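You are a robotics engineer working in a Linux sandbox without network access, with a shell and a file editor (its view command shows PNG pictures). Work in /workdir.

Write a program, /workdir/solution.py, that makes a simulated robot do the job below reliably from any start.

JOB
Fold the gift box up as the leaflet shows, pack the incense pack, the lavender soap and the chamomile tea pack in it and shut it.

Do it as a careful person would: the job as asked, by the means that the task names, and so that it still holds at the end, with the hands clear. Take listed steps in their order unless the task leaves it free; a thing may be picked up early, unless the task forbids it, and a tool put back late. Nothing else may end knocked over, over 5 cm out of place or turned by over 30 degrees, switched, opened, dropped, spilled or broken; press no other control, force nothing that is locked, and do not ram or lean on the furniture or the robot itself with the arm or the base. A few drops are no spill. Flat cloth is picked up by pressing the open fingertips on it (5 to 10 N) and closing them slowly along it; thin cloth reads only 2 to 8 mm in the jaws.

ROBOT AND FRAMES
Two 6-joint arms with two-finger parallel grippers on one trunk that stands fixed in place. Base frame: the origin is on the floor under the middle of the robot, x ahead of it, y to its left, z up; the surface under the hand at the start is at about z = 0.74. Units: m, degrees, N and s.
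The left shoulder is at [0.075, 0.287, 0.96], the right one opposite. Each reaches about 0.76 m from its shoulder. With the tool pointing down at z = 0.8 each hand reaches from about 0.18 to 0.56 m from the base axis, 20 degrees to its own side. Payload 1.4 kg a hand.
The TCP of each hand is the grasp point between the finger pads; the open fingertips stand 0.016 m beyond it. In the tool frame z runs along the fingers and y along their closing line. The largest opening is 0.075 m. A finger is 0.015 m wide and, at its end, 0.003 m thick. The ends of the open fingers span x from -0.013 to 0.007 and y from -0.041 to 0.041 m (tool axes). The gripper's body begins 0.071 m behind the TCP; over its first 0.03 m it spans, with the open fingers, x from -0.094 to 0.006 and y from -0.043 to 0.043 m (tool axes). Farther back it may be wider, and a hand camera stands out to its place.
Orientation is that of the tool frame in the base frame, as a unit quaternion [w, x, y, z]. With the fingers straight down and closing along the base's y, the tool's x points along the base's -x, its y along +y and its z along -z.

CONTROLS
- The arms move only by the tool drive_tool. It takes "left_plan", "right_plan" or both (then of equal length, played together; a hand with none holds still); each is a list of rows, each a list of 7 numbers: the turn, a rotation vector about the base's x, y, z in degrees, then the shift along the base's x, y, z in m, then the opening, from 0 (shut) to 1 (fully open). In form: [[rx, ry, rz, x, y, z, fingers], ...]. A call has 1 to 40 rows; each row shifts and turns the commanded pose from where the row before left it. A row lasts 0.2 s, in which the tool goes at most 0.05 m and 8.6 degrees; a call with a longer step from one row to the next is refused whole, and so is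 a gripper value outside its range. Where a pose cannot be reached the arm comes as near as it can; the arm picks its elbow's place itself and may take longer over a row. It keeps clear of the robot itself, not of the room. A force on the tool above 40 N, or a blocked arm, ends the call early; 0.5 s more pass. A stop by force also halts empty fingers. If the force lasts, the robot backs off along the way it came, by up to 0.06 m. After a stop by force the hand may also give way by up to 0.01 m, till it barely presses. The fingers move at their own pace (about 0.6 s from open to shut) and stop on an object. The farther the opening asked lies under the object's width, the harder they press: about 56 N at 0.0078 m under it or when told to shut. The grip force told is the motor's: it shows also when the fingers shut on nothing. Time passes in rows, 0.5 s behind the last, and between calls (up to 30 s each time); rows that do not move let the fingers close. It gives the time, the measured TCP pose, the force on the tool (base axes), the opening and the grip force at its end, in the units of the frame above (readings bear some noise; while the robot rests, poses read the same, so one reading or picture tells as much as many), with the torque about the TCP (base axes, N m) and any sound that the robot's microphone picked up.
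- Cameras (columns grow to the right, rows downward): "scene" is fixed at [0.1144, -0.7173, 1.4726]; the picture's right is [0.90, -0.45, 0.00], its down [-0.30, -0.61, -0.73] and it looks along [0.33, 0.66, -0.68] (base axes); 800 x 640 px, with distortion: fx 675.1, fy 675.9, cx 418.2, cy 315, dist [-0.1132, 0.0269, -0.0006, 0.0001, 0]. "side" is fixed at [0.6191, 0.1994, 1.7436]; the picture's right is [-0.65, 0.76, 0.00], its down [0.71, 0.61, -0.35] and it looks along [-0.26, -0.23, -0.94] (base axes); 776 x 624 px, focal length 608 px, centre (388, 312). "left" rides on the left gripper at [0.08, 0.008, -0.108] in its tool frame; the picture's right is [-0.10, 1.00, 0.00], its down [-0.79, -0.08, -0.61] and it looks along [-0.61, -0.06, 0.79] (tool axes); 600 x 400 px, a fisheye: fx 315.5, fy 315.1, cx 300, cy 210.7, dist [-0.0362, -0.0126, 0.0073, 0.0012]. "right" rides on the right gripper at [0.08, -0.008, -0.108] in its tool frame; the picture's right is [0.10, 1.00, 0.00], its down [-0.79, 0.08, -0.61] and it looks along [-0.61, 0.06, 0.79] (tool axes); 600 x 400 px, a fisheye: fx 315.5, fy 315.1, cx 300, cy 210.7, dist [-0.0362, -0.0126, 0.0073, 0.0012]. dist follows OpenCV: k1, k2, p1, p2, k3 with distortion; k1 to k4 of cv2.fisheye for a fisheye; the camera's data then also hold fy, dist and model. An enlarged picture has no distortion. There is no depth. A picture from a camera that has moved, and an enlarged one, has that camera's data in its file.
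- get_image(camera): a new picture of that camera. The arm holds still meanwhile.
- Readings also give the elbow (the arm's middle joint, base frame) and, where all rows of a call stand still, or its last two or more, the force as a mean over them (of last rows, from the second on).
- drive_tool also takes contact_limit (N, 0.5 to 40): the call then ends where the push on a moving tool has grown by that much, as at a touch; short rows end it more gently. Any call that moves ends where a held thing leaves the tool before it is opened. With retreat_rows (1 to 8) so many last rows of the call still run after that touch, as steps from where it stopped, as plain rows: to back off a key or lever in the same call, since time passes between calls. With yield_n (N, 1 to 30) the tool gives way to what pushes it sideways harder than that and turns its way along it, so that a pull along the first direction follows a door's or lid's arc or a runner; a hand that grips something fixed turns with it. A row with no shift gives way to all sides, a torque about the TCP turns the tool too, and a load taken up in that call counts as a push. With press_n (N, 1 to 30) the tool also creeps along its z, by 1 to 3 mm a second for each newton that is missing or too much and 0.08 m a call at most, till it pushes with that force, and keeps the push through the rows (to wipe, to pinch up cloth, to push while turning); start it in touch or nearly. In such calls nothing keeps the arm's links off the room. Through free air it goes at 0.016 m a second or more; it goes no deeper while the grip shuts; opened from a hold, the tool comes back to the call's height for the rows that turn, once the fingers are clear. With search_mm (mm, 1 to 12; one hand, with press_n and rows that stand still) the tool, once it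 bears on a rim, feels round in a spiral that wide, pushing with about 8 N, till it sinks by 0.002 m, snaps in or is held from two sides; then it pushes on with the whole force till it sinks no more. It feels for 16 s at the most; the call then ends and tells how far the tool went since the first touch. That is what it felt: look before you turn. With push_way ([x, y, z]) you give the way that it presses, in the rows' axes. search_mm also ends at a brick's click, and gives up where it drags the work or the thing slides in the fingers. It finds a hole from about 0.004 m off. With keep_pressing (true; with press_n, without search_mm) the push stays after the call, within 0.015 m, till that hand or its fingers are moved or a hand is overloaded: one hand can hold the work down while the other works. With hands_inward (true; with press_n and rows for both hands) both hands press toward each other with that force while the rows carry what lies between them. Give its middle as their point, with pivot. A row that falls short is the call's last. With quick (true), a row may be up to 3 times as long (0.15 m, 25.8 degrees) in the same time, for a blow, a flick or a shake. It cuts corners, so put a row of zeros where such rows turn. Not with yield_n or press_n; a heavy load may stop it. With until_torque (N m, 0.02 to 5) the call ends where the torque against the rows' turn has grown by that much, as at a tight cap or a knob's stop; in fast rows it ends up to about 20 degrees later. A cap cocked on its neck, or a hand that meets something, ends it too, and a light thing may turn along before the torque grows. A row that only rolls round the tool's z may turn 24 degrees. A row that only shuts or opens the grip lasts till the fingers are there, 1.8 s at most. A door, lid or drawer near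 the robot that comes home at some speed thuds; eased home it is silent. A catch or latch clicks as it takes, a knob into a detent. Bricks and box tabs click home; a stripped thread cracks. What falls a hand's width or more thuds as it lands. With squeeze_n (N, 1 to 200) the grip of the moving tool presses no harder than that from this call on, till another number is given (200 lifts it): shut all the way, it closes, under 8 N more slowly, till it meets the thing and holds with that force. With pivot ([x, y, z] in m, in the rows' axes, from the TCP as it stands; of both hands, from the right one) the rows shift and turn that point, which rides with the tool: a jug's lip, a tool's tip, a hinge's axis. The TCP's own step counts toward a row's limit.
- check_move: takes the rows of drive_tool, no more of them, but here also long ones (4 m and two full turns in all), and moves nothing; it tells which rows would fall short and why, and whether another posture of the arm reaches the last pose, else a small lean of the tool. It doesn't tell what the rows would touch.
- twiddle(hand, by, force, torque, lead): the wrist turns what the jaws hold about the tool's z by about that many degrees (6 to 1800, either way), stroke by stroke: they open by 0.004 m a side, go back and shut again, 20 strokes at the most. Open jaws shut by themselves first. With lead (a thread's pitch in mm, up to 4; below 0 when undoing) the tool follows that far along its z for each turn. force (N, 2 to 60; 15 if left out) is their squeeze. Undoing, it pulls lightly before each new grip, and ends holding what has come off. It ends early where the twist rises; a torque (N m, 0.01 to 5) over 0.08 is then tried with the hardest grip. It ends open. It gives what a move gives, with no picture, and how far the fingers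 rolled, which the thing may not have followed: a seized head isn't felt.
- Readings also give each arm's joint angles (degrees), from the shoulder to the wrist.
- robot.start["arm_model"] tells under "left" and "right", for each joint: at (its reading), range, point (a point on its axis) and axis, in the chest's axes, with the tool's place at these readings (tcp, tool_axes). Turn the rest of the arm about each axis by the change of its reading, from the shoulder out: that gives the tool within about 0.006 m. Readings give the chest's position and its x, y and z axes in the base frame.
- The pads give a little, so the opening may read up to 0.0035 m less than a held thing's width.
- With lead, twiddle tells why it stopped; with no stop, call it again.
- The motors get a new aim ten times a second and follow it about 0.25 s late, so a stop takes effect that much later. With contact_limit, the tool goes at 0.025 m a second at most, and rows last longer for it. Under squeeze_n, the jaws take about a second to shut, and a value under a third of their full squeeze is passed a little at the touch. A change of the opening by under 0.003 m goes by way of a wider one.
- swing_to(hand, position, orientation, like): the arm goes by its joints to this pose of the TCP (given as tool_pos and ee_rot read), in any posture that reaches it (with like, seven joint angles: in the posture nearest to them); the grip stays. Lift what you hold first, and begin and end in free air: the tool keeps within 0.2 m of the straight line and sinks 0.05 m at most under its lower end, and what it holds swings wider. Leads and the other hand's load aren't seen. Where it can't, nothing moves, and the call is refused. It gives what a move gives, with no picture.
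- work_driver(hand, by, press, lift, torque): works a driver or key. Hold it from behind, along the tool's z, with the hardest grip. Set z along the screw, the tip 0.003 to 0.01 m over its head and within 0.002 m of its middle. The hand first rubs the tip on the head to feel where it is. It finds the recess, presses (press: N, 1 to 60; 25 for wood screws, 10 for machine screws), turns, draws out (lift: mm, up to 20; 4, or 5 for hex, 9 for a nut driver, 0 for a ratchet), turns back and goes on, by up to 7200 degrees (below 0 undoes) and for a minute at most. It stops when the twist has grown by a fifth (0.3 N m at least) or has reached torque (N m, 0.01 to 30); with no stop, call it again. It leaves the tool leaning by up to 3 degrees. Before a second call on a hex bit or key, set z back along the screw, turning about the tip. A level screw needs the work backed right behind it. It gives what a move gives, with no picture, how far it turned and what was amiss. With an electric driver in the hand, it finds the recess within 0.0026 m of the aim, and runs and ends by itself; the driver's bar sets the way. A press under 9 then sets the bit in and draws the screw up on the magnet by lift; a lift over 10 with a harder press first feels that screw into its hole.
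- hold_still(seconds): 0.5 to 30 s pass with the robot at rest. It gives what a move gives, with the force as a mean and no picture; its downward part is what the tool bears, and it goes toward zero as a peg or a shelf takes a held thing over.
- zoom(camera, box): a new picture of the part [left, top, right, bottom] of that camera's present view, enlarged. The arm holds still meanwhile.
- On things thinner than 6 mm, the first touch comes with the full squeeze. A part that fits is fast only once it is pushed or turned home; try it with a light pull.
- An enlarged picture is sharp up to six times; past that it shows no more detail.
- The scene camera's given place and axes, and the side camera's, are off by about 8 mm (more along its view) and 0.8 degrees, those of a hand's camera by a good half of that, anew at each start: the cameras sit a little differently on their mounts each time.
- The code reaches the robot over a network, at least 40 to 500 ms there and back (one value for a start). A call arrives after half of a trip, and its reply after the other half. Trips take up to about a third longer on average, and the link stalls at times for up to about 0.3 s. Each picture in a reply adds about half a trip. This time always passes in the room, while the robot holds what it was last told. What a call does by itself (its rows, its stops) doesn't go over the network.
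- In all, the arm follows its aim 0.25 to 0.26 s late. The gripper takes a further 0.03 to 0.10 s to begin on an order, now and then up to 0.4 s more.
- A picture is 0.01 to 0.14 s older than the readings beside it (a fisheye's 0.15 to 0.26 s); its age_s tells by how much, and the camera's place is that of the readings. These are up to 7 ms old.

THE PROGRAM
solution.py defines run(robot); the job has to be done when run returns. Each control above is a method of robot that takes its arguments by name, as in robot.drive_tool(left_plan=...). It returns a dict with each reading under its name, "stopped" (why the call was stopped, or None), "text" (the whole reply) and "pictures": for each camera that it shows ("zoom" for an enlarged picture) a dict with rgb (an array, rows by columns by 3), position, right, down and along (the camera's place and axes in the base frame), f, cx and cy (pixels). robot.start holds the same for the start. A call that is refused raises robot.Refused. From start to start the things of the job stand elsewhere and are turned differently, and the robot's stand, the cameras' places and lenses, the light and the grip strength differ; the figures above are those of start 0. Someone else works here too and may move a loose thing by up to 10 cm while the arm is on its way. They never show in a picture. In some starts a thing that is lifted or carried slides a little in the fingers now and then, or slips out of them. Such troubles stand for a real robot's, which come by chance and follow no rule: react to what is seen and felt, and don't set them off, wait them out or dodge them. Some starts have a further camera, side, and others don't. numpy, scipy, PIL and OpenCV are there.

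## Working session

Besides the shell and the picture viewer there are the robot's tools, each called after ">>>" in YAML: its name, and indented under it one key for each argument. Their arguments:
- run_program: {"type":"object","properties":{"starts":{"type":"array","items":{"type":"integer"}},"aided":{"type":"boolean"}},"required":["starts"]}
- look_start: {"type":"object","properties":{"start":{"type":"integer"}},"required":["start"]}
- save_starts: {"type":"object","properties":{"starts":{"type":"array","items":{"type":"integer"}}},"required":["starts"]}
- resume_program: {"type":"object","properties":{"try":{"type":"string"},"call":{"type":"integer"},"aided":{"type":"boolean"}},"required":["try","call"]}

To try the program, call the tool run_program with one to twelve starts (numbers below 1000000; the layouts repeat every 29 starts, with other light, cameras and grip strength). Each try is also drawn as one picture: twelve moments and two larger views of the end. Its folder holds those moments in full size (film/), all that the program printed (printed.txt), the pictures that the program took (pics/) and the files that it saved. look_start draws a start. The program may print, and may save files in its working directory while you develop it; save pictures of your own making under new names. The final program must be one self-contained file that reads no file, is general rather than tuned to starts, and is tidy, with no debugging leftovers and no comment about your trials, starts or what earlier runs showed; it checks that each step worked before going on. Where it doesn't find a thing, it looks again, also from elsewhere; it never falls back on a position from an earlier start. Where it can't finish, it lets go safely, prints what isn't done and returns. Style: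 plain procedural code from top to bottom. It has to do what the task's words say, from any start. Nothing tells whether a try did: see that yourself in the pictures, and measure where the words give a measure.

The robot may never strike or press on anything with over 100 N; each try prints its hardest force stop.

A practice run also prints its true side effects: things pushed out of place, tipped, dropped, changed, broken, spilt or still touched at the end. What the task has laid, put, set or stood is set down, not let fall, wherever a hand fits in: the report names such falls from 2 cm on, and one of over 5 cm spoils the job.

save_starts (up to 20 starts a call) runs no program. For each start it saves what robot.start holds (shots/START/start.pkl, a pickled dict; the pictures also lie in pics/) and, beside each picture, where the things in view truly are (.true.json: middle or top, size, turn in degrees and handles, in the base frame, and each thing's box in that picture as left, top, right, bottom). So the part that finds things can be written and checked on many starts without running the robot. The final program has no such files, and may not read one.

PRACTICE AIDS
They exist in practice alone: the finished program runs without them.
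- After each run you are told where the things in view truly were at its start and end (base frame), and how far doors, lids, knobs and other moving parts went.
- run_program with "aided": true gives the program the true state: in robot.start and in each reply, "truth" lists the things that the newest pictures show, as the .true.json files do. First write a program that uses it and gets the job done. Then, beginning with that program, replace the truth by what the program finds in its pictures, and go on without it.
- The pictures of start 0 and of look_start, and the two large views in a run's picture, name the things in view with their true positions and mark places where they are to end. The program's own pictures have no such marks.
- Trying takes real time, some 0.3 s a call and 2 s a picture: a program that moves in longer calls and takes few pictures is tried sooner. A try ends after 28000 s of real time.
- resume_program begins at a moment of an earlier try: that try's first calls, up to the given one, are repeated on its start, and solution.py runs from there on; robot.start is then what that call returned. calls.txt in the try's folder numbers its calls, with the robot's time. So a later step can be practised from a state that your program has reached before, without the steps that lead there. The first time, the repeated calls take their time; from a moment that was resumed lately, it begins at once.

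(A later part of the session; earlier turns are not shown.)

```bash
cd /workdir; mkdir -p tools v; cat > tools/lay.py <<'E'
import json,glob,pickle,numpy as np,cv2,sys
for s in list(range(20))+list(range(29,49)):
    T={}
    fs=sorted(glob.glob(f'shots/{s}/pics/*.true.json'))
    for f in fs:
        for t in json.load(open(f))['things']: T[t['name']]=t
    b=T['gift box']
    print(s,len(fs),b['centre'],b['size'],b['yaw'],T['gift box inside']['size'],'|',[(n[:8],t['centre'][:2],t['size'],t['yaw']) for n,t in T.items() if not n.startswith('gift')])
E
python3 tools/lay.py; ls shots/0/pics; python3 -c "
import pickle
d=pickle.load(open('shots/0/start.pkl','rb'));print(d.keys())"; pip list 2>/dev/null
```

```text
0 4 [0.364, -0.056, 0.741] [0.183, 0.163, 0.003] 33.0 [0.156, 0.126] | [('incense ', [0.469, -0.406], [0.13, 0.03, 0.02], 24.0), ('lavender', [0.507, 0.303], [0.075, 0.046, 0.02], 108.0), ('chamomil', [0.577, 0.122], [0.08, 0.05, 0.021], -52.0)]
1 4 [0.319, -0.168, 0.741] [0.183, 0.163, 0.003] 20.0 [0.156, 0.126] | [('incense ', [0.575, -0.393], [0.13, 0.03, 0.02], 175.0), ('lavender', [0.322, 0.242], [0.075, 0.046, 0.02], -42.0), ('chamomil', [0.468, 0.146], [0.08, 0.05, 0.021], 41.0)]
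2 4 [0.264, -0.024, 0.741] [0.183, 0.163, 0.003] 17.0 [0.156, 0.126] | [('incense ', [0.617, -0.342], [0.13, 0.03, 0.02], 22.0), ('lavender', [0.484, 0.299], [0.075, 0.046, 0.02], -2.0), ('chamomil', [0.359, 0.354], [0.08, 0.05, 0.021], -130.0)]
3 4 [0.325, -0.016, 0.741] [0.183, 0.163, 0.003] -16.0 [0.156, 0.126] | [('incense ', [0.434, -0.3], [0.13, 0.03, 0.02], 123.0), ('lavender', [0.629, 0.373], [0.075, 0.046, 0.02], 83.0), ('chamomil', [0.529, 0.24], [0.08, 0.05, 0.021], -53.0)]
4 4 [0.412, -0.119, 0.741] [0.183, 0.163, 0.003] -22.0 [0.156, 0.126] | [('incense ', [0.607, -0.142], [0.13, 0.03, 0.02], 90.0), ('lavender', [0.522, 0.397], [0.075, 0.046, 0.02], 76.0), ('chamomil', [0.395, 0.322], [0.08, 0.05, 0.021], 87.0)]
5 4 [0.361, -0.039, 0.741] [0.183, 0.163, 0.003] 6.0 [0.156, 0.126] | [('incense ', [0.547, -0.284], [0.13, 0.03, 0.02], -116.0), ('lavender', [0.608, 0.24], [0.075, 0.046, 0.02], -173.0), ('chamomil', [0.499, 0.307], [0.08, 0.05, 0.021], -33.0)]
6 4 [0.309, -0.069, 0.741] [0.183, 0.163, 0.003] 22.0 [0.156, 0.126] | [('incense ', [0.638, -0.322], [0.13, 0.03, 0.02], 168.0), ('lavender', [0.229, 0.347], [0.075, 0.046, 0.02], -73.0), ('chamomil', [0.466, 0.374], [0.08, 0.05, 0.021], -74.0)]
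7 4 [0.43, -0.194, 0.741] [0.183, 0.163, 0.003] 16.0 [0.156, 0.126] | [('incense ', [0.512, -0.454], [0.13, 0.03, 0.02], 154.0), ('lavender', [0.605, 0.142], [0.075, 0.046, 0.02], -29.0), ('chamomil', [0.438, 0.267], [0.08, 0.05, 0.021], 171.0)]
8 4 [0.466, -0.063, 0.741] [0.183, 0.163, 0.003] 0.0 [0.156, 0.126] | [('incense ', [0.674, -0.307], [0.13, 0.03, 0.02], -110.0), ('lavender', [0.602, 0.245], [0.075, 0.046, 0.02], -53.0), ('chamomil', [0.407, 0.349], [0.08, 0.05, 0.021], 97.0)]
9 4 [0.417, -0.185, 0.741] [0.183, 0.163, 0.003] 21.0 [0.156, 0.126] | [('incense ', [0.468, -0.439], [0.13, 0.03, 0.02], 4.0), ('lavender', [0.438, 0.322], [0.075, 0.046, 0.02], -64.0), ('chamomil', [0.597, 0.279], [0.08, 0.05, 0.021], -81.0)]
10 4 [0.324, -0.172, 0.741] [0.183, 0.163, 0.003] -29.0 [0.156, 0.126] | [('incense ', [0.411, -0.492], [0.13, 0.03, 0.02], -139.0), ('lavender', [0.524, 0.14], [0.075, 0.046, 0.02], -47.0), ('chamomil', [0.401, 0.219], [0.08, 0.05, 0.021], 104.0)]
11 4 [0.332, -0.084, 0.741] [0.183, 0.163, 0.003] 17.0 [0.156, 0.126] | [('incense ', [0.399, -0.343], [0.13, 0.03, 0.02], 145.0), ('lavender', [0.586, 0.015], [0.075, 0.046, 0.02], 48.0), ('chamomil', [0.542, 0.39], [0.08, 0.05, 0.021], 51.0)]
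12 4 [0.454, -0.124, 0.741] [0.183, 0.163, 0.003] 23.0 [0.156, 0.126] | [('incense ', [0.463, -0.372], [0.13, 0.03, 0.02], -160.0), ('lavender', [0.352, 0.222], [0.075, 0.046, 0.02], -178.0), ('chamomil', [0.461, 0.258], [0.08, 0.05, 0.021], -82.0)]
13 4 [0.481, -0.05, 0.741] [0.183, 0.163, 0.003] 163.0 [0.156, 0.126] | [('incense ', [0.616, -0.328], [0.13, 0.03, 0.02], 11.0), ('lavender', [0.322, 0.289], [0.075, 0.046, 0.02], 126.0), ('chamomil', [0.553, 0.314], [0.08, 0.05, 0.021], -132.0)]
14 4 [0.376, -0.025, 0.741] [0.183, 0.163, 0.003] 38.0 [0.156, 0.126] | [('incense ', [0.407, -0.29], [0.13, 0.03, 0.02], -155.0), ('lavender', [0.623, 0.206], [0.075, 0.046, 0.02], -23.0), ('chamomil', [0.477, 0.365], [0.08, 0.05, 0.021], -57.0)]
15 4 [0.399, -0.129, 0.741] [0.183, 0.163, 0.003] 33.0 [0.156, 0.126] | [('incense ', [0.585, -0.463], [0.13, 0.03, 0.02], 164.0), ('lavender', [0.626, 0.024], [0.075, 0.046, 0.02], 8.0), ('chamomil', [0.473, 0.271], [0.08, 0.05, 0.021], -13.0)]
16 4 [0.312, -0.115, 0.741] [0.183, 0.163, 0.003] 15.0 [0.156, 0.126] | [('incense ', [0.343, -0.404], [0.13, 0.03, 0.02], 60.0), ('lavender', [0.504, 0.176], [0.075, 0.046, 0.02], 2.0), ('chamomil', [0.381, 0.228], [0.08, 0.05, 0.021], 117.0)]
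17 4 [0.437, -0.092, 0.741] [0.183, 0.163, 0.003] 13.0 [0.156, 0.126] | [('incense ', [0.551, -0.36], [0.13, 0.03, 0.02], 59.0), ('lavender', [0.644, 0.256], [0.075, 0.046, 0.02], 103.0), ('chamomil', [0.477, 0.294], [0.08, 0.05, 0.021], 168.0)]
18 4 [0.306, -0.067, 0.741] [0.183, 0.163, 0.003] -17.0 [0.156, 0.126] | [('incense ', [0.473, -0.315], [0.13, 0.03, 0.02], 50.0), ('lavender', [0.669, 0.239], [0.075, 0.046, 0.02], -59.0), ('chamomil', [0.517, 0.336], [0.08, 0.05, 0.021], 136.0)]
19 4 [0.299, -0.202, 0.741] [0.183, 0.163, 0.003] -7.0 [0.156, 0.126] | [('incense ', [0.407, -0.483], [0.13, 0.03, 0.02], -87.0), ('lavender', [0.55, -0.018], [0.075, 0.046, 0.02], -85.0), ('chamomil', [0.399, 0.216], [0.08, 0.05, 0.021], 176.0)]
29 4 [0.364, -0.056, 0.741] [0.183, 0.163, 0.003] 33.0 [0.156, 0.126] | [('incense ', [0.469, -0.406], [0.13, 0.03, 0.02], 24.0), ('lavender', [0.507, 0.303], [0.075, 0.046, 0.02], 108.0), ('chamomil', [0.577, 0.122], [0.08, 0.05, 0.021], -52.0)]
30 4 [0.319, -0.168, 0.741] [0.183, 0.163, 0.003] 20.0 [0.156, 0.126] | [('incense ', [0.575, -0.393], [0.13, 0.03, 0.02], 175.0), ('lavender', [0.322, 0.242], [0.075, 0.046, 0.02], -42.0), ('chamomil', [0.468, 0.146], [0.08, 0.05, 0.021], 41.0)]
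31 4 [0.264, -0.024, 0.741] [0.183, 0.163, 0.003] 17.0 [0.156, 0.126] | [('incense ', [0.617, -0.342], [0.13, 0.03, 0.02], 22.0), ('lavender', [0.484, 0.299], [0.075, 0.046, 0.02], -2.0), ('chamomil', [0.359, 0.354], [0.08, 0.05, 0.021], -130.0)]
32 4 [0.325, -0.016, 0.741] [0.183, 0.163, 0.003] -16.0 [0.156, 0.126] | [('incense ', [0.434, -0.3], [0.13, 0.03, 0.02], 123.0), ('lavender', [0.629, 0.373], [0.075, 0.046, 0.02], 83.0), ('chamomil', [0.529, 0.24], [0.08, 0.05, 0.021], -53.0)]
000_left.json
000_left.png
000_left.true.json
000_right.json
000_right.png
000_right.true.json
000_scene.json
000_scene.png
000_scene.true.json
000_side.json
000_side.png
000_side.true.json
dict_keys(['stopped', 'text', 'time_s', 'left_tool_pos', 'left_ee_rot', 'left_force', 'left_ft_torque', 'left_grip_width', 'left_gripper_force', 'left_joint angles', 'left_elbow', 'right_tool_pos', 'right_ee_rot', 'right_force', 'right_ft_torque', 'right_grip_width', 'right_gripper_force', 'right_joint angles', 'right_elbow', 'chest position', 'chest axes', 'pictures', 'arm_model'])Traceback (most recent call last):
  File "/workdir/tools/lay.py", line 8, in <module>
    print(s,len(fs),b['centre'],b['size'],b['yaw'],T['gift box inside']['size'],'|',[(n[:8],t['centre'][:2],t['size'],t['yaw']) for n,t in T.items() if not n.startswith('gift')])
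                                                                                                            ~^^^^^^^^
KeyError: 'size'
```

```bash
cd /workdir; cat > tools/mont.py <<'E'
import cv2,sys,numpy as np
def mont(files,out,cols,w=None,labels=None):
    ims=[]
    for i,f in enumerate(files):
        im=cv2.imread(f) if isinstance(f,str) else f
        if w: im=cv2.resize(im,(w,int(im.shape[0]*w/im.shape[1])),interpolation=cv2.INTER_AREA)
        im=im.copy()
        if labels: cv2.putText(im,str(labels[i]),(4,18),0,0.55,(0,255,255),2)
        ims.append(im)
    H=max(i.shape[0] for i in ims);W=max(i.shape[1] for i in ims)
    rows=(len(ims)+cols-1)//cols
    o=np.zeros((rows*H,cols*W,3),np.uint8)
    for k,i in enumerate(ims):
        o[k//cols*H:k//cols*H+i.shape[0],k%cols*W:k%cols*W+i.shape[1]]=i
    cv2.imwrite(out,o)
if __name__=='__main__':
    out=sys.argv[1];cols=int(sys.argv[2]);w=int(sys.argv[3]);fs=sys.argv[4:]
    mont(fs,out,cols,w,[f.split('/')[-1][:-4] if 'shots' not in f else f.split('/')[1] for f in fs])
E
python3 tools/mont.py v/a.jpg 5 400 $(for i in $(seq 0 19); do echo shots/$i/pics/000_scene.png; done); python3 tools/mont.py v/b.jpg 5 400 $(for i in $(seq 0 19); do echo shots/$i/pics/000_side.png; done); python3 -m pip list 2>/dev/null; python3 -c "import mujoco"; which gcc g++ cc; python3 -c "
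import cv2,scipy,numpy;print(cv2.__version__,scipy.__version__,numpy.__version__)"
```

```text
4.12.0 1.16.1 2.3.5which: no gcc in (/usr/local/sbin:/usr/local/bin:/usr/sbin:/usr/bin:/sbin:/bin)
which: no g++ in (/usr/local/sbin:/usr/local/bin:/usr/sbin:/usr/bin:/sbin:/bin)
which: no cc in (/usr/local/sbin:/usr/local/bin:/usr/sbin:/usr/bin:/sbin:/bin)
```

View /workdir/v/a.jpg

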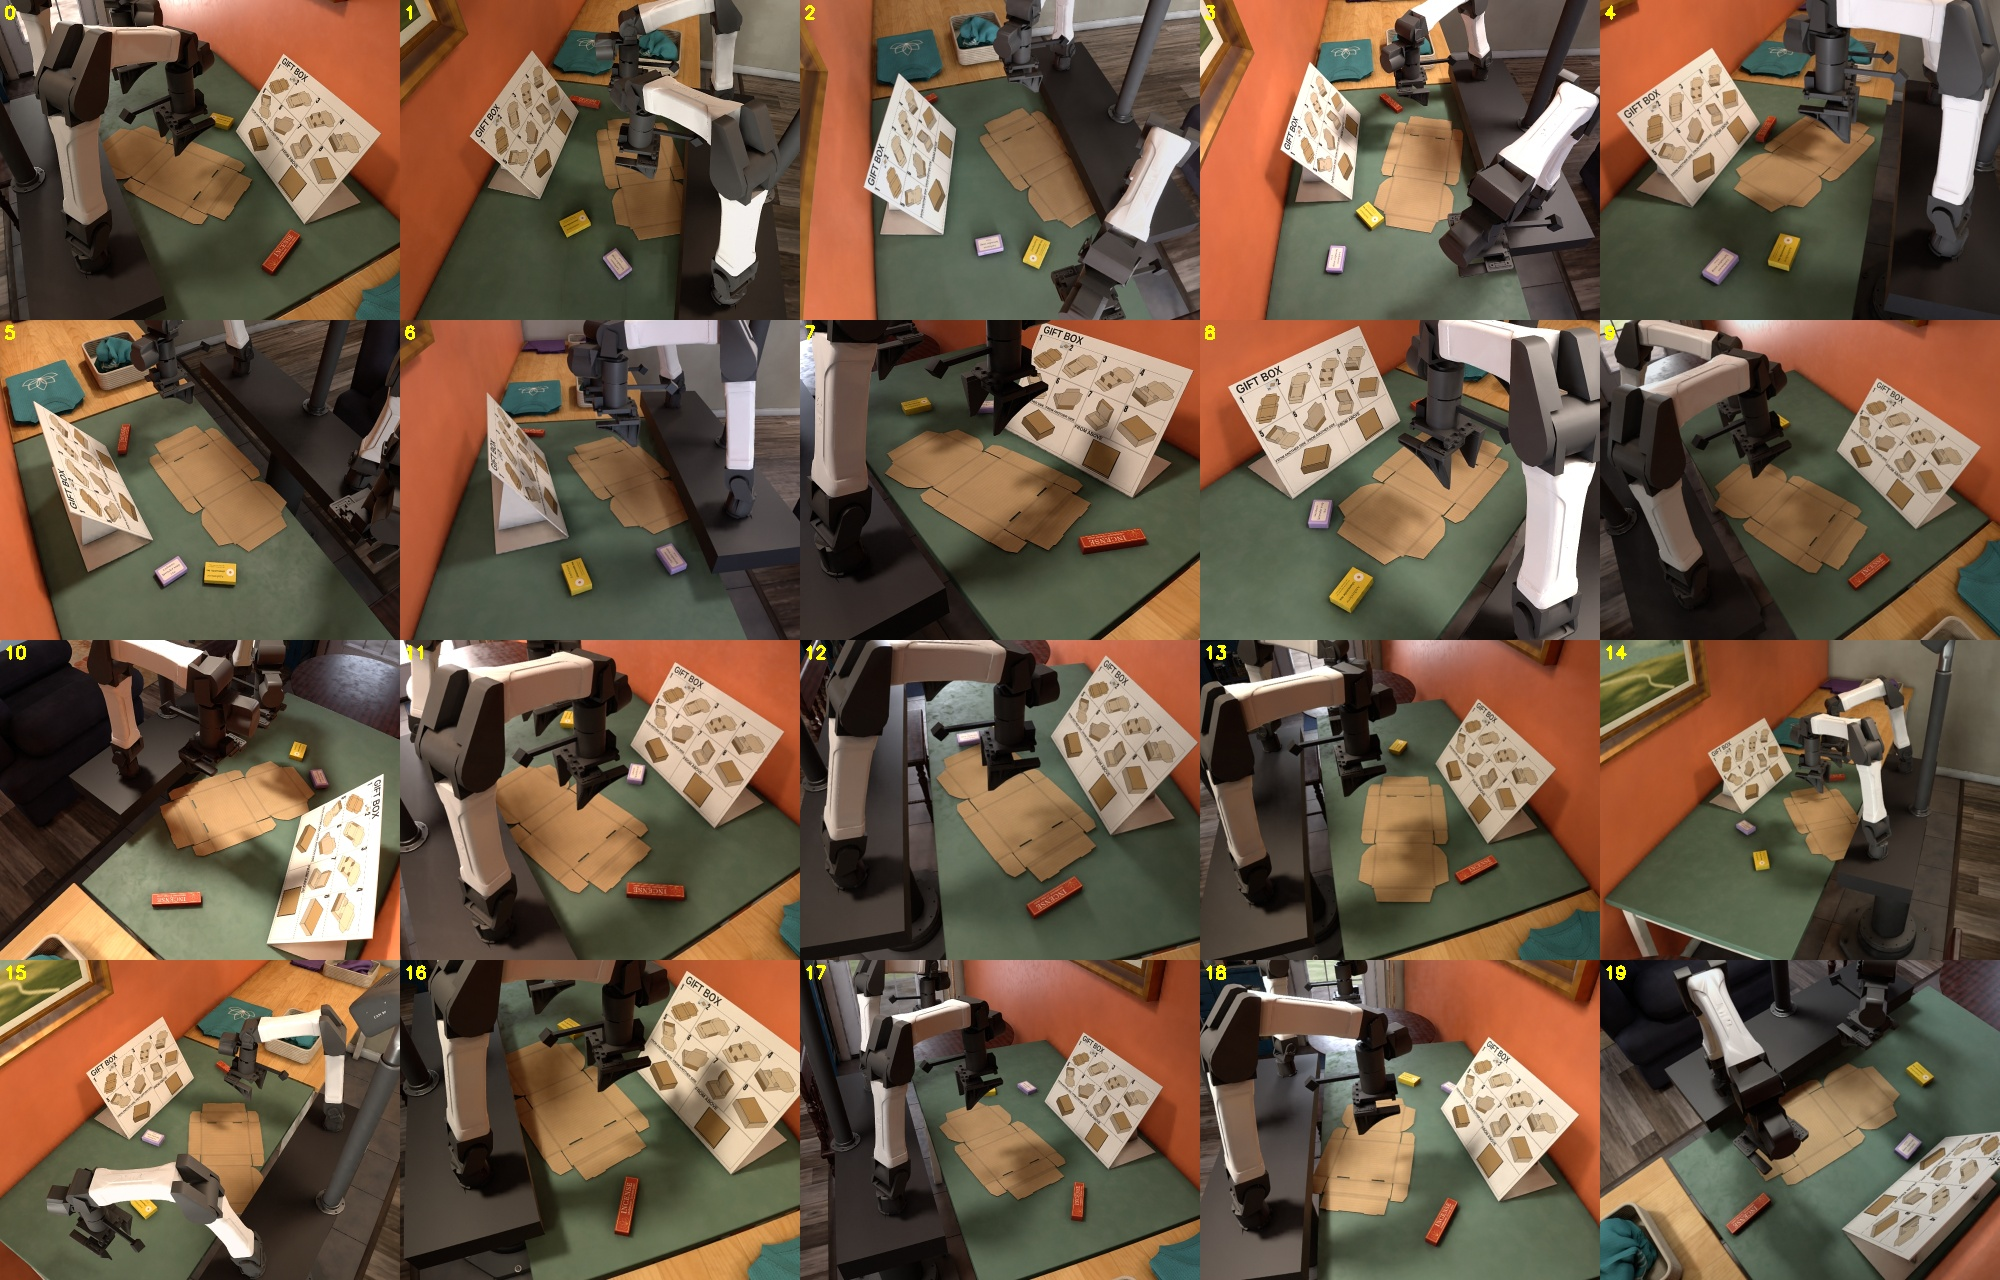

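View /workdir/v/b.jpg

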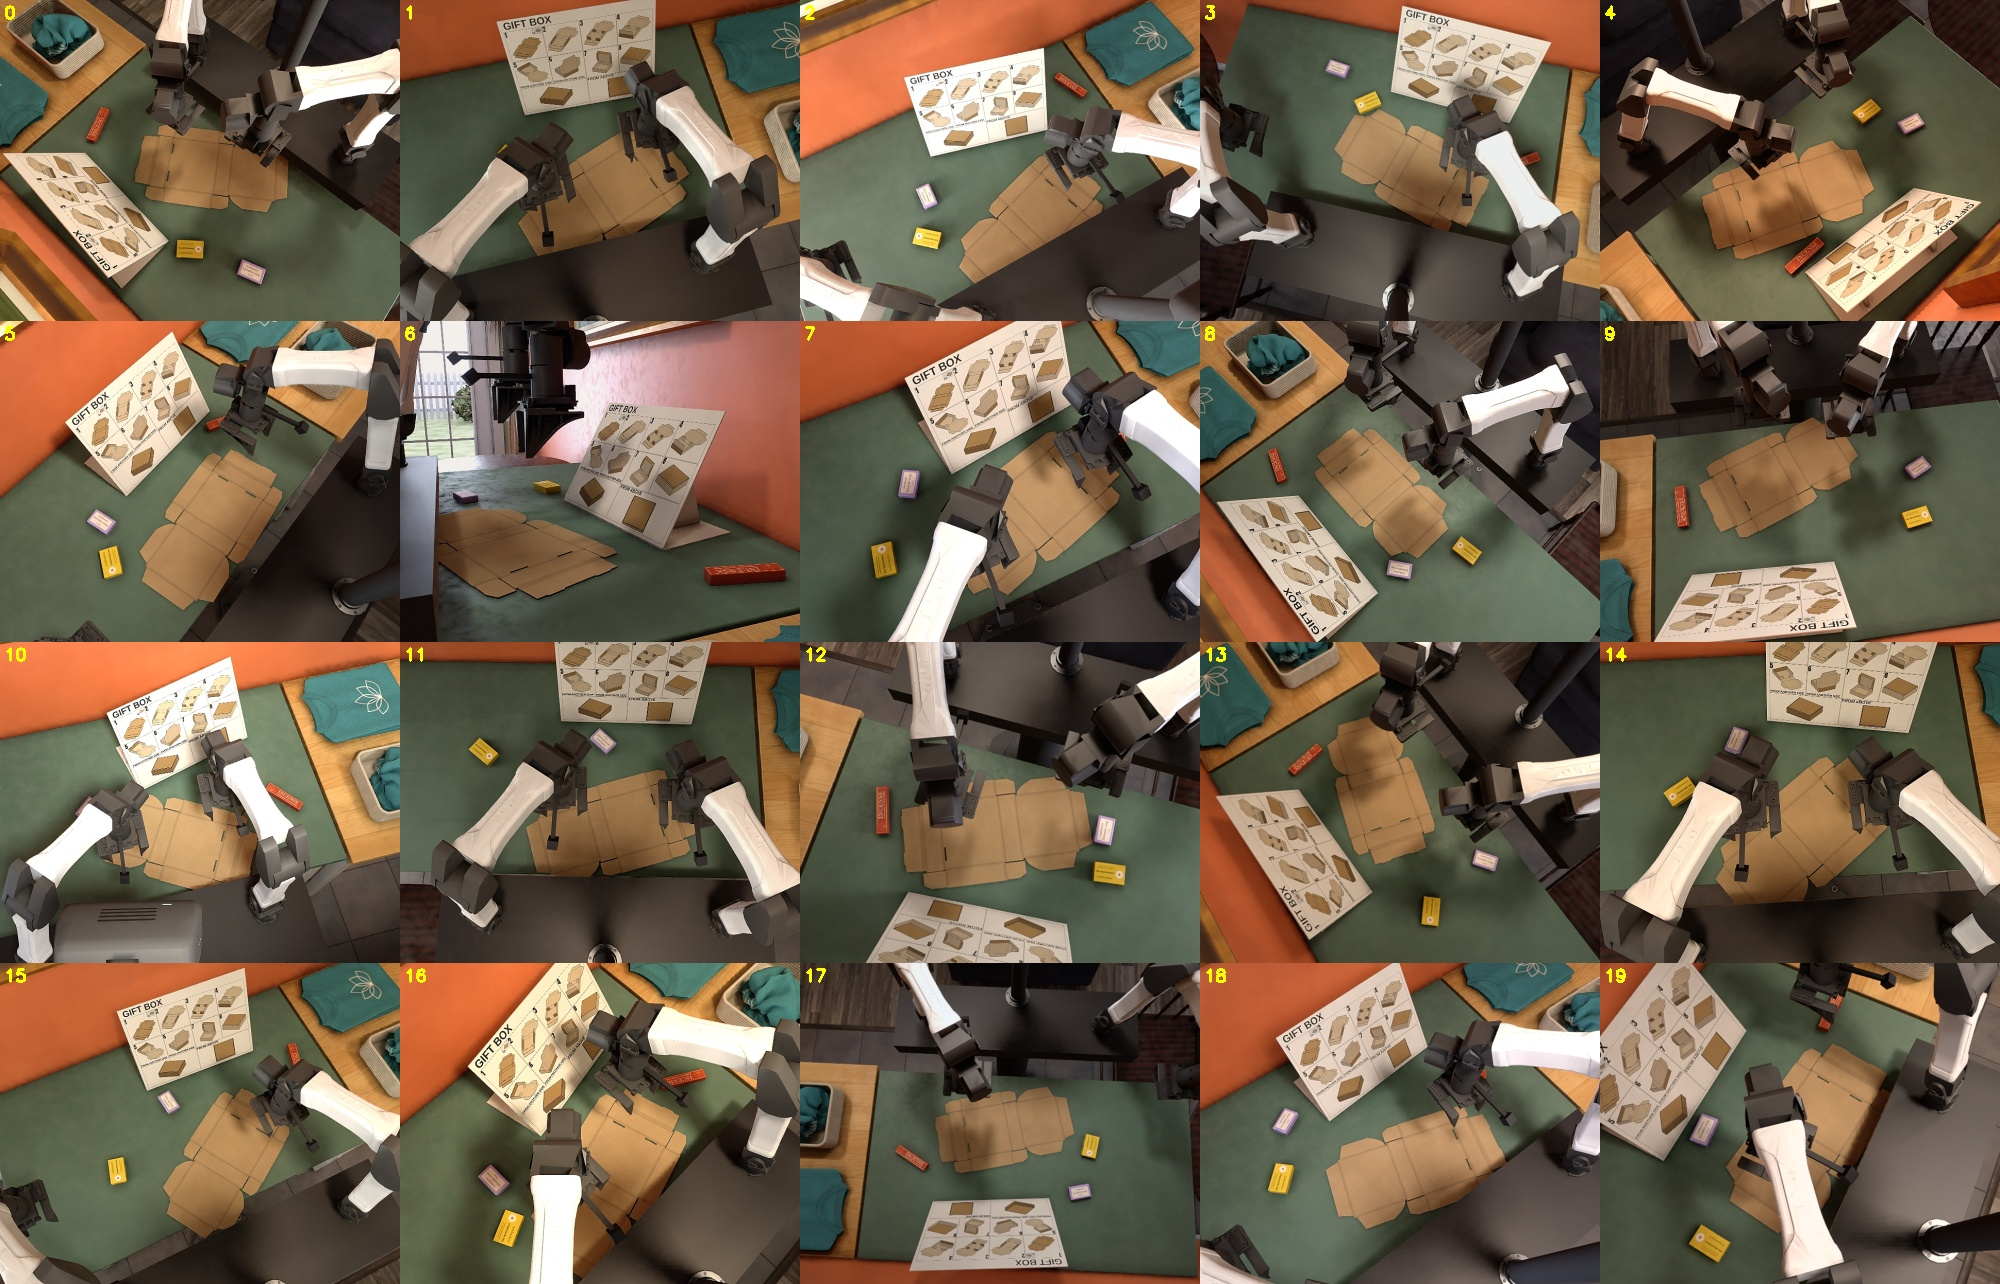

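```bash
cd /workdir; python3 - <<'E'
import importlib
for m in ['mujoco','matplotlib','numba','torch','sklearn','skimage','trimesh']:
    try: importlib.import_module(m); print(m,'ok')
    except Exception as e: print(m,'no',e)
E
python3 - <<'E'
import pickle,json
for s in range(20):
    d=pickle.load(open(f'/workdir/shots/{s}/start.pkl','rb'))
    print(s,d['chest position'],d['left_tool_pos'],d['right_tool_pos'],d['arm_model']['left']['point'][0],d['arm_model']['right']['point'][0],[ (k,[round(float(x),2) for x in p['position']],p['rgb'].shape,round(p['f'])) for k,p in d['pictures'].items() if k in('scene','side')])
E
```

```text
mujoco ok
matplotlib no No module named 'matplotlib'
numba no No module named 'numba'
torch no No module named 'torch'
sklearn no No module named 'sklearn'
skimage no No module named 'skimage'
trimesh no No module named 'trimesh'
0 [0.0, 0.0001, 0.9601] [0.2531, 0.1001, 1.0122] [0.3076, -0.1295, 0.9517] [0.06, 0.3, -0.0409] [0.06, -0.3, -0.0409] [('scene', [0.11, -0.72, 1.47], (640, 800, 3), 675), ('side', [0.62, 0.2, 1.74], (624, 776, 3), 608)]
1 [-0.0001, 0.0001, 0.9599] [0.27, 0.0383, 0.9522] [0.331, -0.2146, 0.9516] [0.06, 0.3, -0.0409] [0.06, -0.3, -0.0409] [('scene', [0.29, 0.53, 1.57], (640, 800, 3), 600), ('side', [0.12, -0.04, 1.77], (624, 776, 3), 679)]
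2 [0.0001, -0.0001, 0.9601] [0.3032, 0.5537, 0.9504] [0.2553, -0.0912, 0.995] [0.06, 0.3, -0.0409] [0.06, -0.3, -0.0409] [('scene', [0.52, 0.69, 1.67], (640, 800, 3), 677), ('side', [0.12, 0.21, 1.86], (624, 776, 3), 667)]
3 [-0.0, 0.0, 0.96] [0.244, 0.4838, 0.9798] [0.3228, -0.0864, 0.9514] [0.06, 0.3, -0.0409] [0.06, -0.3, -0.0409] [('scene', [0.44, 0.7, 1.58], (640, 800, 3), 593), ('side', [0.15, 0.03, 1.81], (624, 776, 3), 640)]
4 [-0.0001, 0.0001, 0.96] [0.2873, 0.17, 1.0218] [0.3243, -0.0804, 0.951] [0.06, 0.3, -0.0409] [0.06, -0.3, -0.0409] [('scene', [0.23, 0.77, 1.42], (640, 800, 3), 687), ('side', [0.77, -0.29, 2.04], (624, 776, 3), 857)]
5 [-0.0001, -0.0001, 0.9599] [0.2535, 0.475, 1.0168] [0.3572, -0.1676, 0.9512] [0.06, 0.3, -0.0409] [0.06, -0.3, -0.0409] [('scene', [0.69, 0.59, 1.57], (640, 800, 3), 674), ('side', [0.16, 0.32, 1.75], (624, 776, 3), 686)]
6 [0.0, -0.0001, 0.96] [0.3052, 0.134, 0.9904] [0.3204, -0.0908, 0.9517] [0.06, 0.3, -0.0409] [0.06, -0.3, -0.0409] [('scene', [0.45, 0.81, 1.39], (640, 800, 3), 630), ('side', [0.19, -0.86, 1.07], (624, 776, 3), 829)]
7 [-0.0001, -0.0001, 0.96] [0.2682, 0.0492, 0.9958] [0.3636, -0.235, 0.9726] [0.06, 0.3, -0.0409] [0.06, -0.3, -0.0409] [('scene', [0.04, -0.76, 1.33], (640, 800, 3), 797), ('side', [0.17, 0.07, 1.73], (624, 776, 3), 756)]
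8 [0.0001, -0.0001, 0.9599] [0.3074, 0.1323, 0.9762] [0.3068, -0.1308, 1.0101] [0.06, 0.3, -0.0409] [0.06, -0.3, -0.0409] [('scene', [0.07, 0.63, 1.46], (640, 800, 3), 794), ('side', [0.66, 0.29, 1.74], (624, 776, 3), 588)]
9 [0.0001, 0.0, 0.9601] [0.3259, 0.0705, 0.9521] [0.2977, -0.1482, 1.0033] [0.06, 0.3, -0.0409] [0.06, -0.3, -0.0409] [('scene', [0.13, -0.65, 1.5], (640, 800, 3), 600), ('side', [0.75, -0.11, 1.74], (624, 776, 3), 620)]
10 [0.0, 0.0002, 0.9601] [0.2725, 0.0249, 0.9522] [0.3036, -0.2513, 1.0112] [0.06, 0.3, -0.0409] [0.06, -0.3, -0.0409] [('scene', [0.67, -0.68, 1.58], (640, 800, 3), 623), ('side', [-0.09, -0.07, 2.08], (624, 776, 3), 857)]
11 [0.0, 0.0, 0.9599] [0.3154, 0.1072, 0.9727] [0.2876, -0.1707, 0.9853] [0.06, 0.3, -0.0409] [0.06, -0.3, -0.0409] [('scene', [0.09, -0.66, 1.49], (640, 800, 3), 720), ('side', [0.17, 0.01, 1.83], (624, 776, 3), 697)]
12 [0.0001, 0.0001, 0.9601] [0.2551, 0.0945, 1.0199] [0.36, -0.1617, 0.9513] [0.06, 0.3, -0.0409] [0.06, -0.3, -0.0409] [('scene', [0.3, -0.7, 1.44], (640, 800, 3), 712), ('side', [0.56, -0.02, 1.75], (624, 776, 3), 719)]
13 [0.0, 0.0002, 0.9599] [0.2997, 0.1485, 0.989] [0.3023, -0.1412, 1.0101] [0.06, 0.3, -0.0409] [0.06, -0.3, -0.0409] [('scene', [0.31, -0.68, 1.47], (640, 800, 3), 566), ('side', [0.58, 0.17, 1.76], (624, 776, 3), 609)]
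14 [0.0001, 0.0, 0.9601] [0.3041, 0.1376, 0.9888] [0.3081, -0.1271, 0.9515] [0.06, 0.3, -0.0409] [0.06, -0.3, -0.0409] [('scene', [-0.07, 1.33, 1.78], (640, 800, 3), 797), ('side', [0.19, 0.05, 1.76], (624, 776, 3), 711)]
15 [0.0001, 0.0, 0.9601] [0.3638, 0.469, 0.9518] [0.3335, -0.2108, 0.9514] [0.06, 0.3, -0.0409] [0.06, -0.3, -0.0409] [('scene', [-0.06, 0.71, 1.9], (640, 800, 3), 778), ('side', [0.16, 0.12, 1.83], (624, 776, 3), 651)]
16 [-0.0001, 0.0, 0.9599] [0.2665, 0.0618, 0.9872] [0.3422, -0.1959, 0.9512] [0.06, 0.3, -0.0409] [0.06, -0.3, -0.0409] [('scene', [0.19, -0.74, 1.49], (640, 800, 3), 735), ('side', [0.17, 0.12, 1.75], (624, 776, 3), 738)]
17 [-0.0001, 0.0, 0.9599] [0.2604, 0.4642, 0.9886] [0.3033, -0.1366, 1.0174] [0.06, 0.3, -0.0409] [0.06, -0.3, -0.0409] [('scene', [0.11, -1.01, 1.59], (640, 800, 3), 797), ('side', [0.58, -0.03, 1.82], (624, 776, 3), 557)]
18 [-0.0001, 0.0, 0.9599] [0.2586, 0.4694, 0.9898] [0.3063, -0.1315, 0.9518] [0.06, 0.3, -0.0409] [0.06, -0.3, -0.0409] [('scene', [0.32, -0.69, 1.41], (640, 800, 3), 600), ('side', [0.09, 0.24, 1.74], (624, 776, 3), 695)]
19 [-0.0001, -0.0001, 0.96] [0.2734, 0.0074, 0.9793] [0.3562, -0.3656, 0.9514] [0.06, 0.3, -0.0409] [0.06, -0.3, -0.0409] [('scene', [0.69, -0.52, 1.63], (640, 800, 3), 687), ('side', [0.19, 0.16, 1.73], (624, 776, 3), 782)]
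```

View /workdir/shots/6/pics/000_side.png

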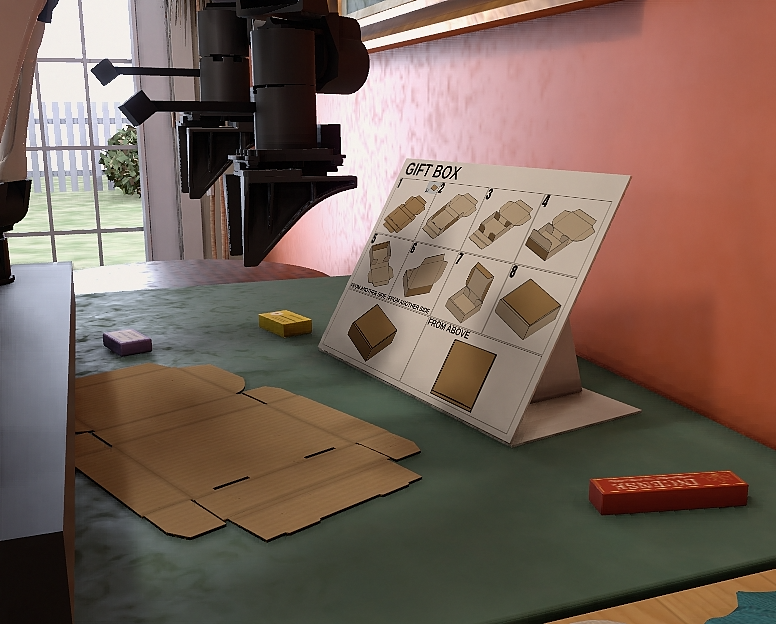

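View /workdir/runs/002_start0/film.png

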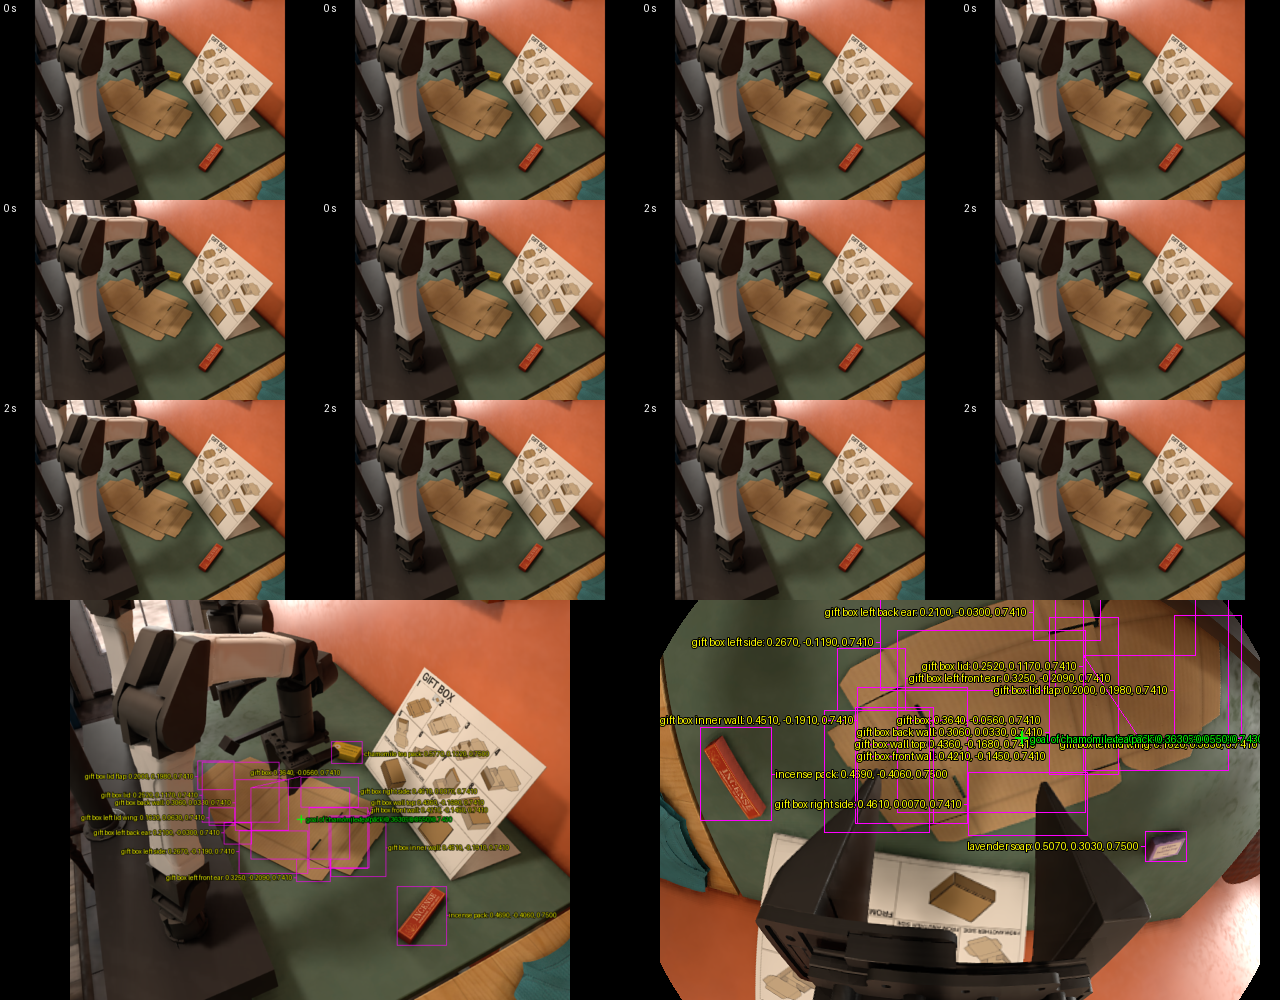

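```bash
cd /workdir
cat > solution.py <<'E'
import numpy as np, pickle
def run(robot):
    r=robot.zoom(camera='side', box=[160,170,560,490])
    for bx in ([170,230,370,400],[360,210,560,380],[170,300,300,400],[170,220,300,320],[320,310,450,410],[320,200,450,300],[440,220,570,380]):
        r=robot.zoom(camera='side', box=bx)
E
python3 - <<'E'
import json,glob,numpy as np
# hinge positions in the box frame, averaged over starts
from collections import defaultdict
acc=defaultdict(list)
for s in range(20):
    T={}
    for f in glob.glob(f'/workdir/shots/{s}/pics/*.true.json'):
        for t in json.load(open(f))['things']: T.setdefault(t['name'],{}).update(t)
    b=np.array(T['gift box']['centre'][:2]); 
    fl=np.array(T['gift box lid flap']['pivot'][:2]); iw=np.array(T['gift box inner wall']['pivot'][:2])
    Y=(fl-iw)/np.linalg.norm(fl-iw); X=np.array([Y[1],-Y[0]])
    for n,t in T.items():
        for k in('pivot','centre','handles','top'):
            if k in t and n.startswith('gift'):
                p=np.array(t[k]).reshape(-1,3)[0]
                acc[n,k].append([(p[:2]-b)@X,(p[:2]-b)@Y,p[2]])
for k,v in acc.items(): print(k,np.round(np.mean(v,0)*1000,1),np.round(np.std(v,0)*1000,1),len(v))
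E
```

```text
Traceback (most recent call last):
  File "<stdin>", line 10, in <module>
KeyError: 'gift box lid flap'
```

>>> run_program:
  starts: [17]

```text
start 17: the program ran to its end; ended at 2 s after 8 calls; force stops 0; side effects: none; picture: runs/004_start17/film.png
truly, at the start (base frame, m): gift box middle [0.437, -0.092, 0.741], turned 13.0 degrees; incense pack middle [0.551, -0.36, 0.75], turned 59.0 degrees; gift box inside top [0.437, -0.091, 0.743], turned 13.0 degrees; lavender soap middle [0.644, 0.256, 0.75], turned 103.0 degrees; chamomile tea pack middle [0.477, 0.294, 0.75], turned 168.0 degrees; gift box left side middle [0.325, -0.119, 0.741], turned to 0.0 degrees (shut 90.0, open 0.0); gift box left front ear middle [0.35, -0.223, 0.741], turned to -0.0 degrees (shut 90.0, open 0.0); gift box left back ear middle [0.301, -0.016, 0.741], turned to 0.0 degrees (shut 90.0, open 0.0); gift box front wall middle [0.462, -0.195, 0.741], turned to -0.0 degrees (shut 90.0, open 0.0); gift box back wall middle [0.413, 0.011, 0.741], turned to -0.0 degrees (shut 90.0, open 0.0); gift box wall top middle [0.468, -0.222, 0.741], turned to -0.0 degrees (shut 90.0, open 0.0); gift box inner wall middle [0.474, -0.248, 0.741], turned to 0.0 degrees (shut 90.0, open 0.0); gift box left lid wing middle [0.287, 0.087, 0.741], turned to 0.0 degrees (shut 90.0, open 0.0); gift box lid flap middle [0.368, 0.202, 0.741], turned to 0.0 degrees (shut 90.0, open 0.0); gift box lid middle [0.39, 0.108, 0.741], turned to 0.0 degrees (shut 90.0, open 0.0); gift box right side middle [0.55, -0.066, 0.741], turned to 0.0 degrees (shut 90.0, open 0.0)
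truly, at the end (base frame, m): gift box middle [0.437, -0.092, 0.741], turned 13.0 degrees; incense pack middle [0.551, -0.36, 0.75], turned 59.0 degrees; gift box inside top [0.437, -0.091, 0.743], turned 13.0 degrees; lavender soap middle [0.644, 0.256, 0.75], turned 103.0 degrees; chamomile tea pack middle [0.477, 0.294, 0.75], turned 168.0 degrees; gift box left side middle [0.325, -0.119, 0.741], turned to 0.0 degrees (shut 90.0, open 0.0); gift box left front ear middle [0.35, -0.223, 0.741], turned to -0.0 degrees (shut 90.0, open 0.0); gift box left back ear middle [0.301, -0.016, 0.741], turned to 0.0 degrees (shut 90.0, open 0.0); gift box front wall middle [0.462, -0.195, 0.741], turned to -0.0 degrees (shut 90.0, open 0.0); gift box back wall middle [0.413, 0.011, 0.741], turned to -0.0 degrees (shut 90.0, open 0.0); gift box wall top middle [0.468, -0.222, 0.741], turned to -0.0 degrees (shut 90.0, open 0.0); gift box inner wall middle [0.474, -0.248, 0.741], turned to 0.0 degrees (shut 90.0, open 0.0); gift box left lid wing middle [0.287, 0.087, 0.741], turned to 0.0 degrees (shut 90.0, open 0.0); gift box lid flap middle [0.368, 0.202, 0.741], turned to 0.0 degrees (shut 90.0, open 0.0); gift box lid middle [0.39, 0.108, 0.741], turned to 0.0 degrees (shut 90.0, open 0.0); gift box right side middle [0.55, -0.066, 0.741], turned to 0.0 degrees (shut 90.0, open 0.0)
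truly, parts that move: gift box left side turns from 90 (shut) to 0 (open) degrees: 0 at the start, 0 to 0 on the way, 0 at the end; gift box left front ear turns from 90 (shut) to 0 (open) degrees: -0 at the start, -0 to -0 on the way, -0 at the end; gift box left back ear turns from 90 (shut) to 0 (open) degrees: 0 at the start, 0 to 0 on the way, 0 at the end; gift box front wall turns from 90 (shut) to 0 (open) degrees: -0 at the start, -0 to -0 on the way, -0 at the end; gift box back wall turns from 90 (shut) to 0 (open) degrees: -0 at the start, -0 to -0 on the way, -0 at the end; gift box wall top turns from 90 (shut) to 0 (open) degrees: -0 at the start, -0 to -0 on the way, -0 at the end; gift box inner wall turns from 90 (shut) to 0 (open) degrees: 0 at the start, 0 to 0 on the way, 0 at the end; gift box left lid wing turns from 90 (shut) to 0 (open) degrees: 0 at the start, 0 to 0 on the way, 0 at the end
```

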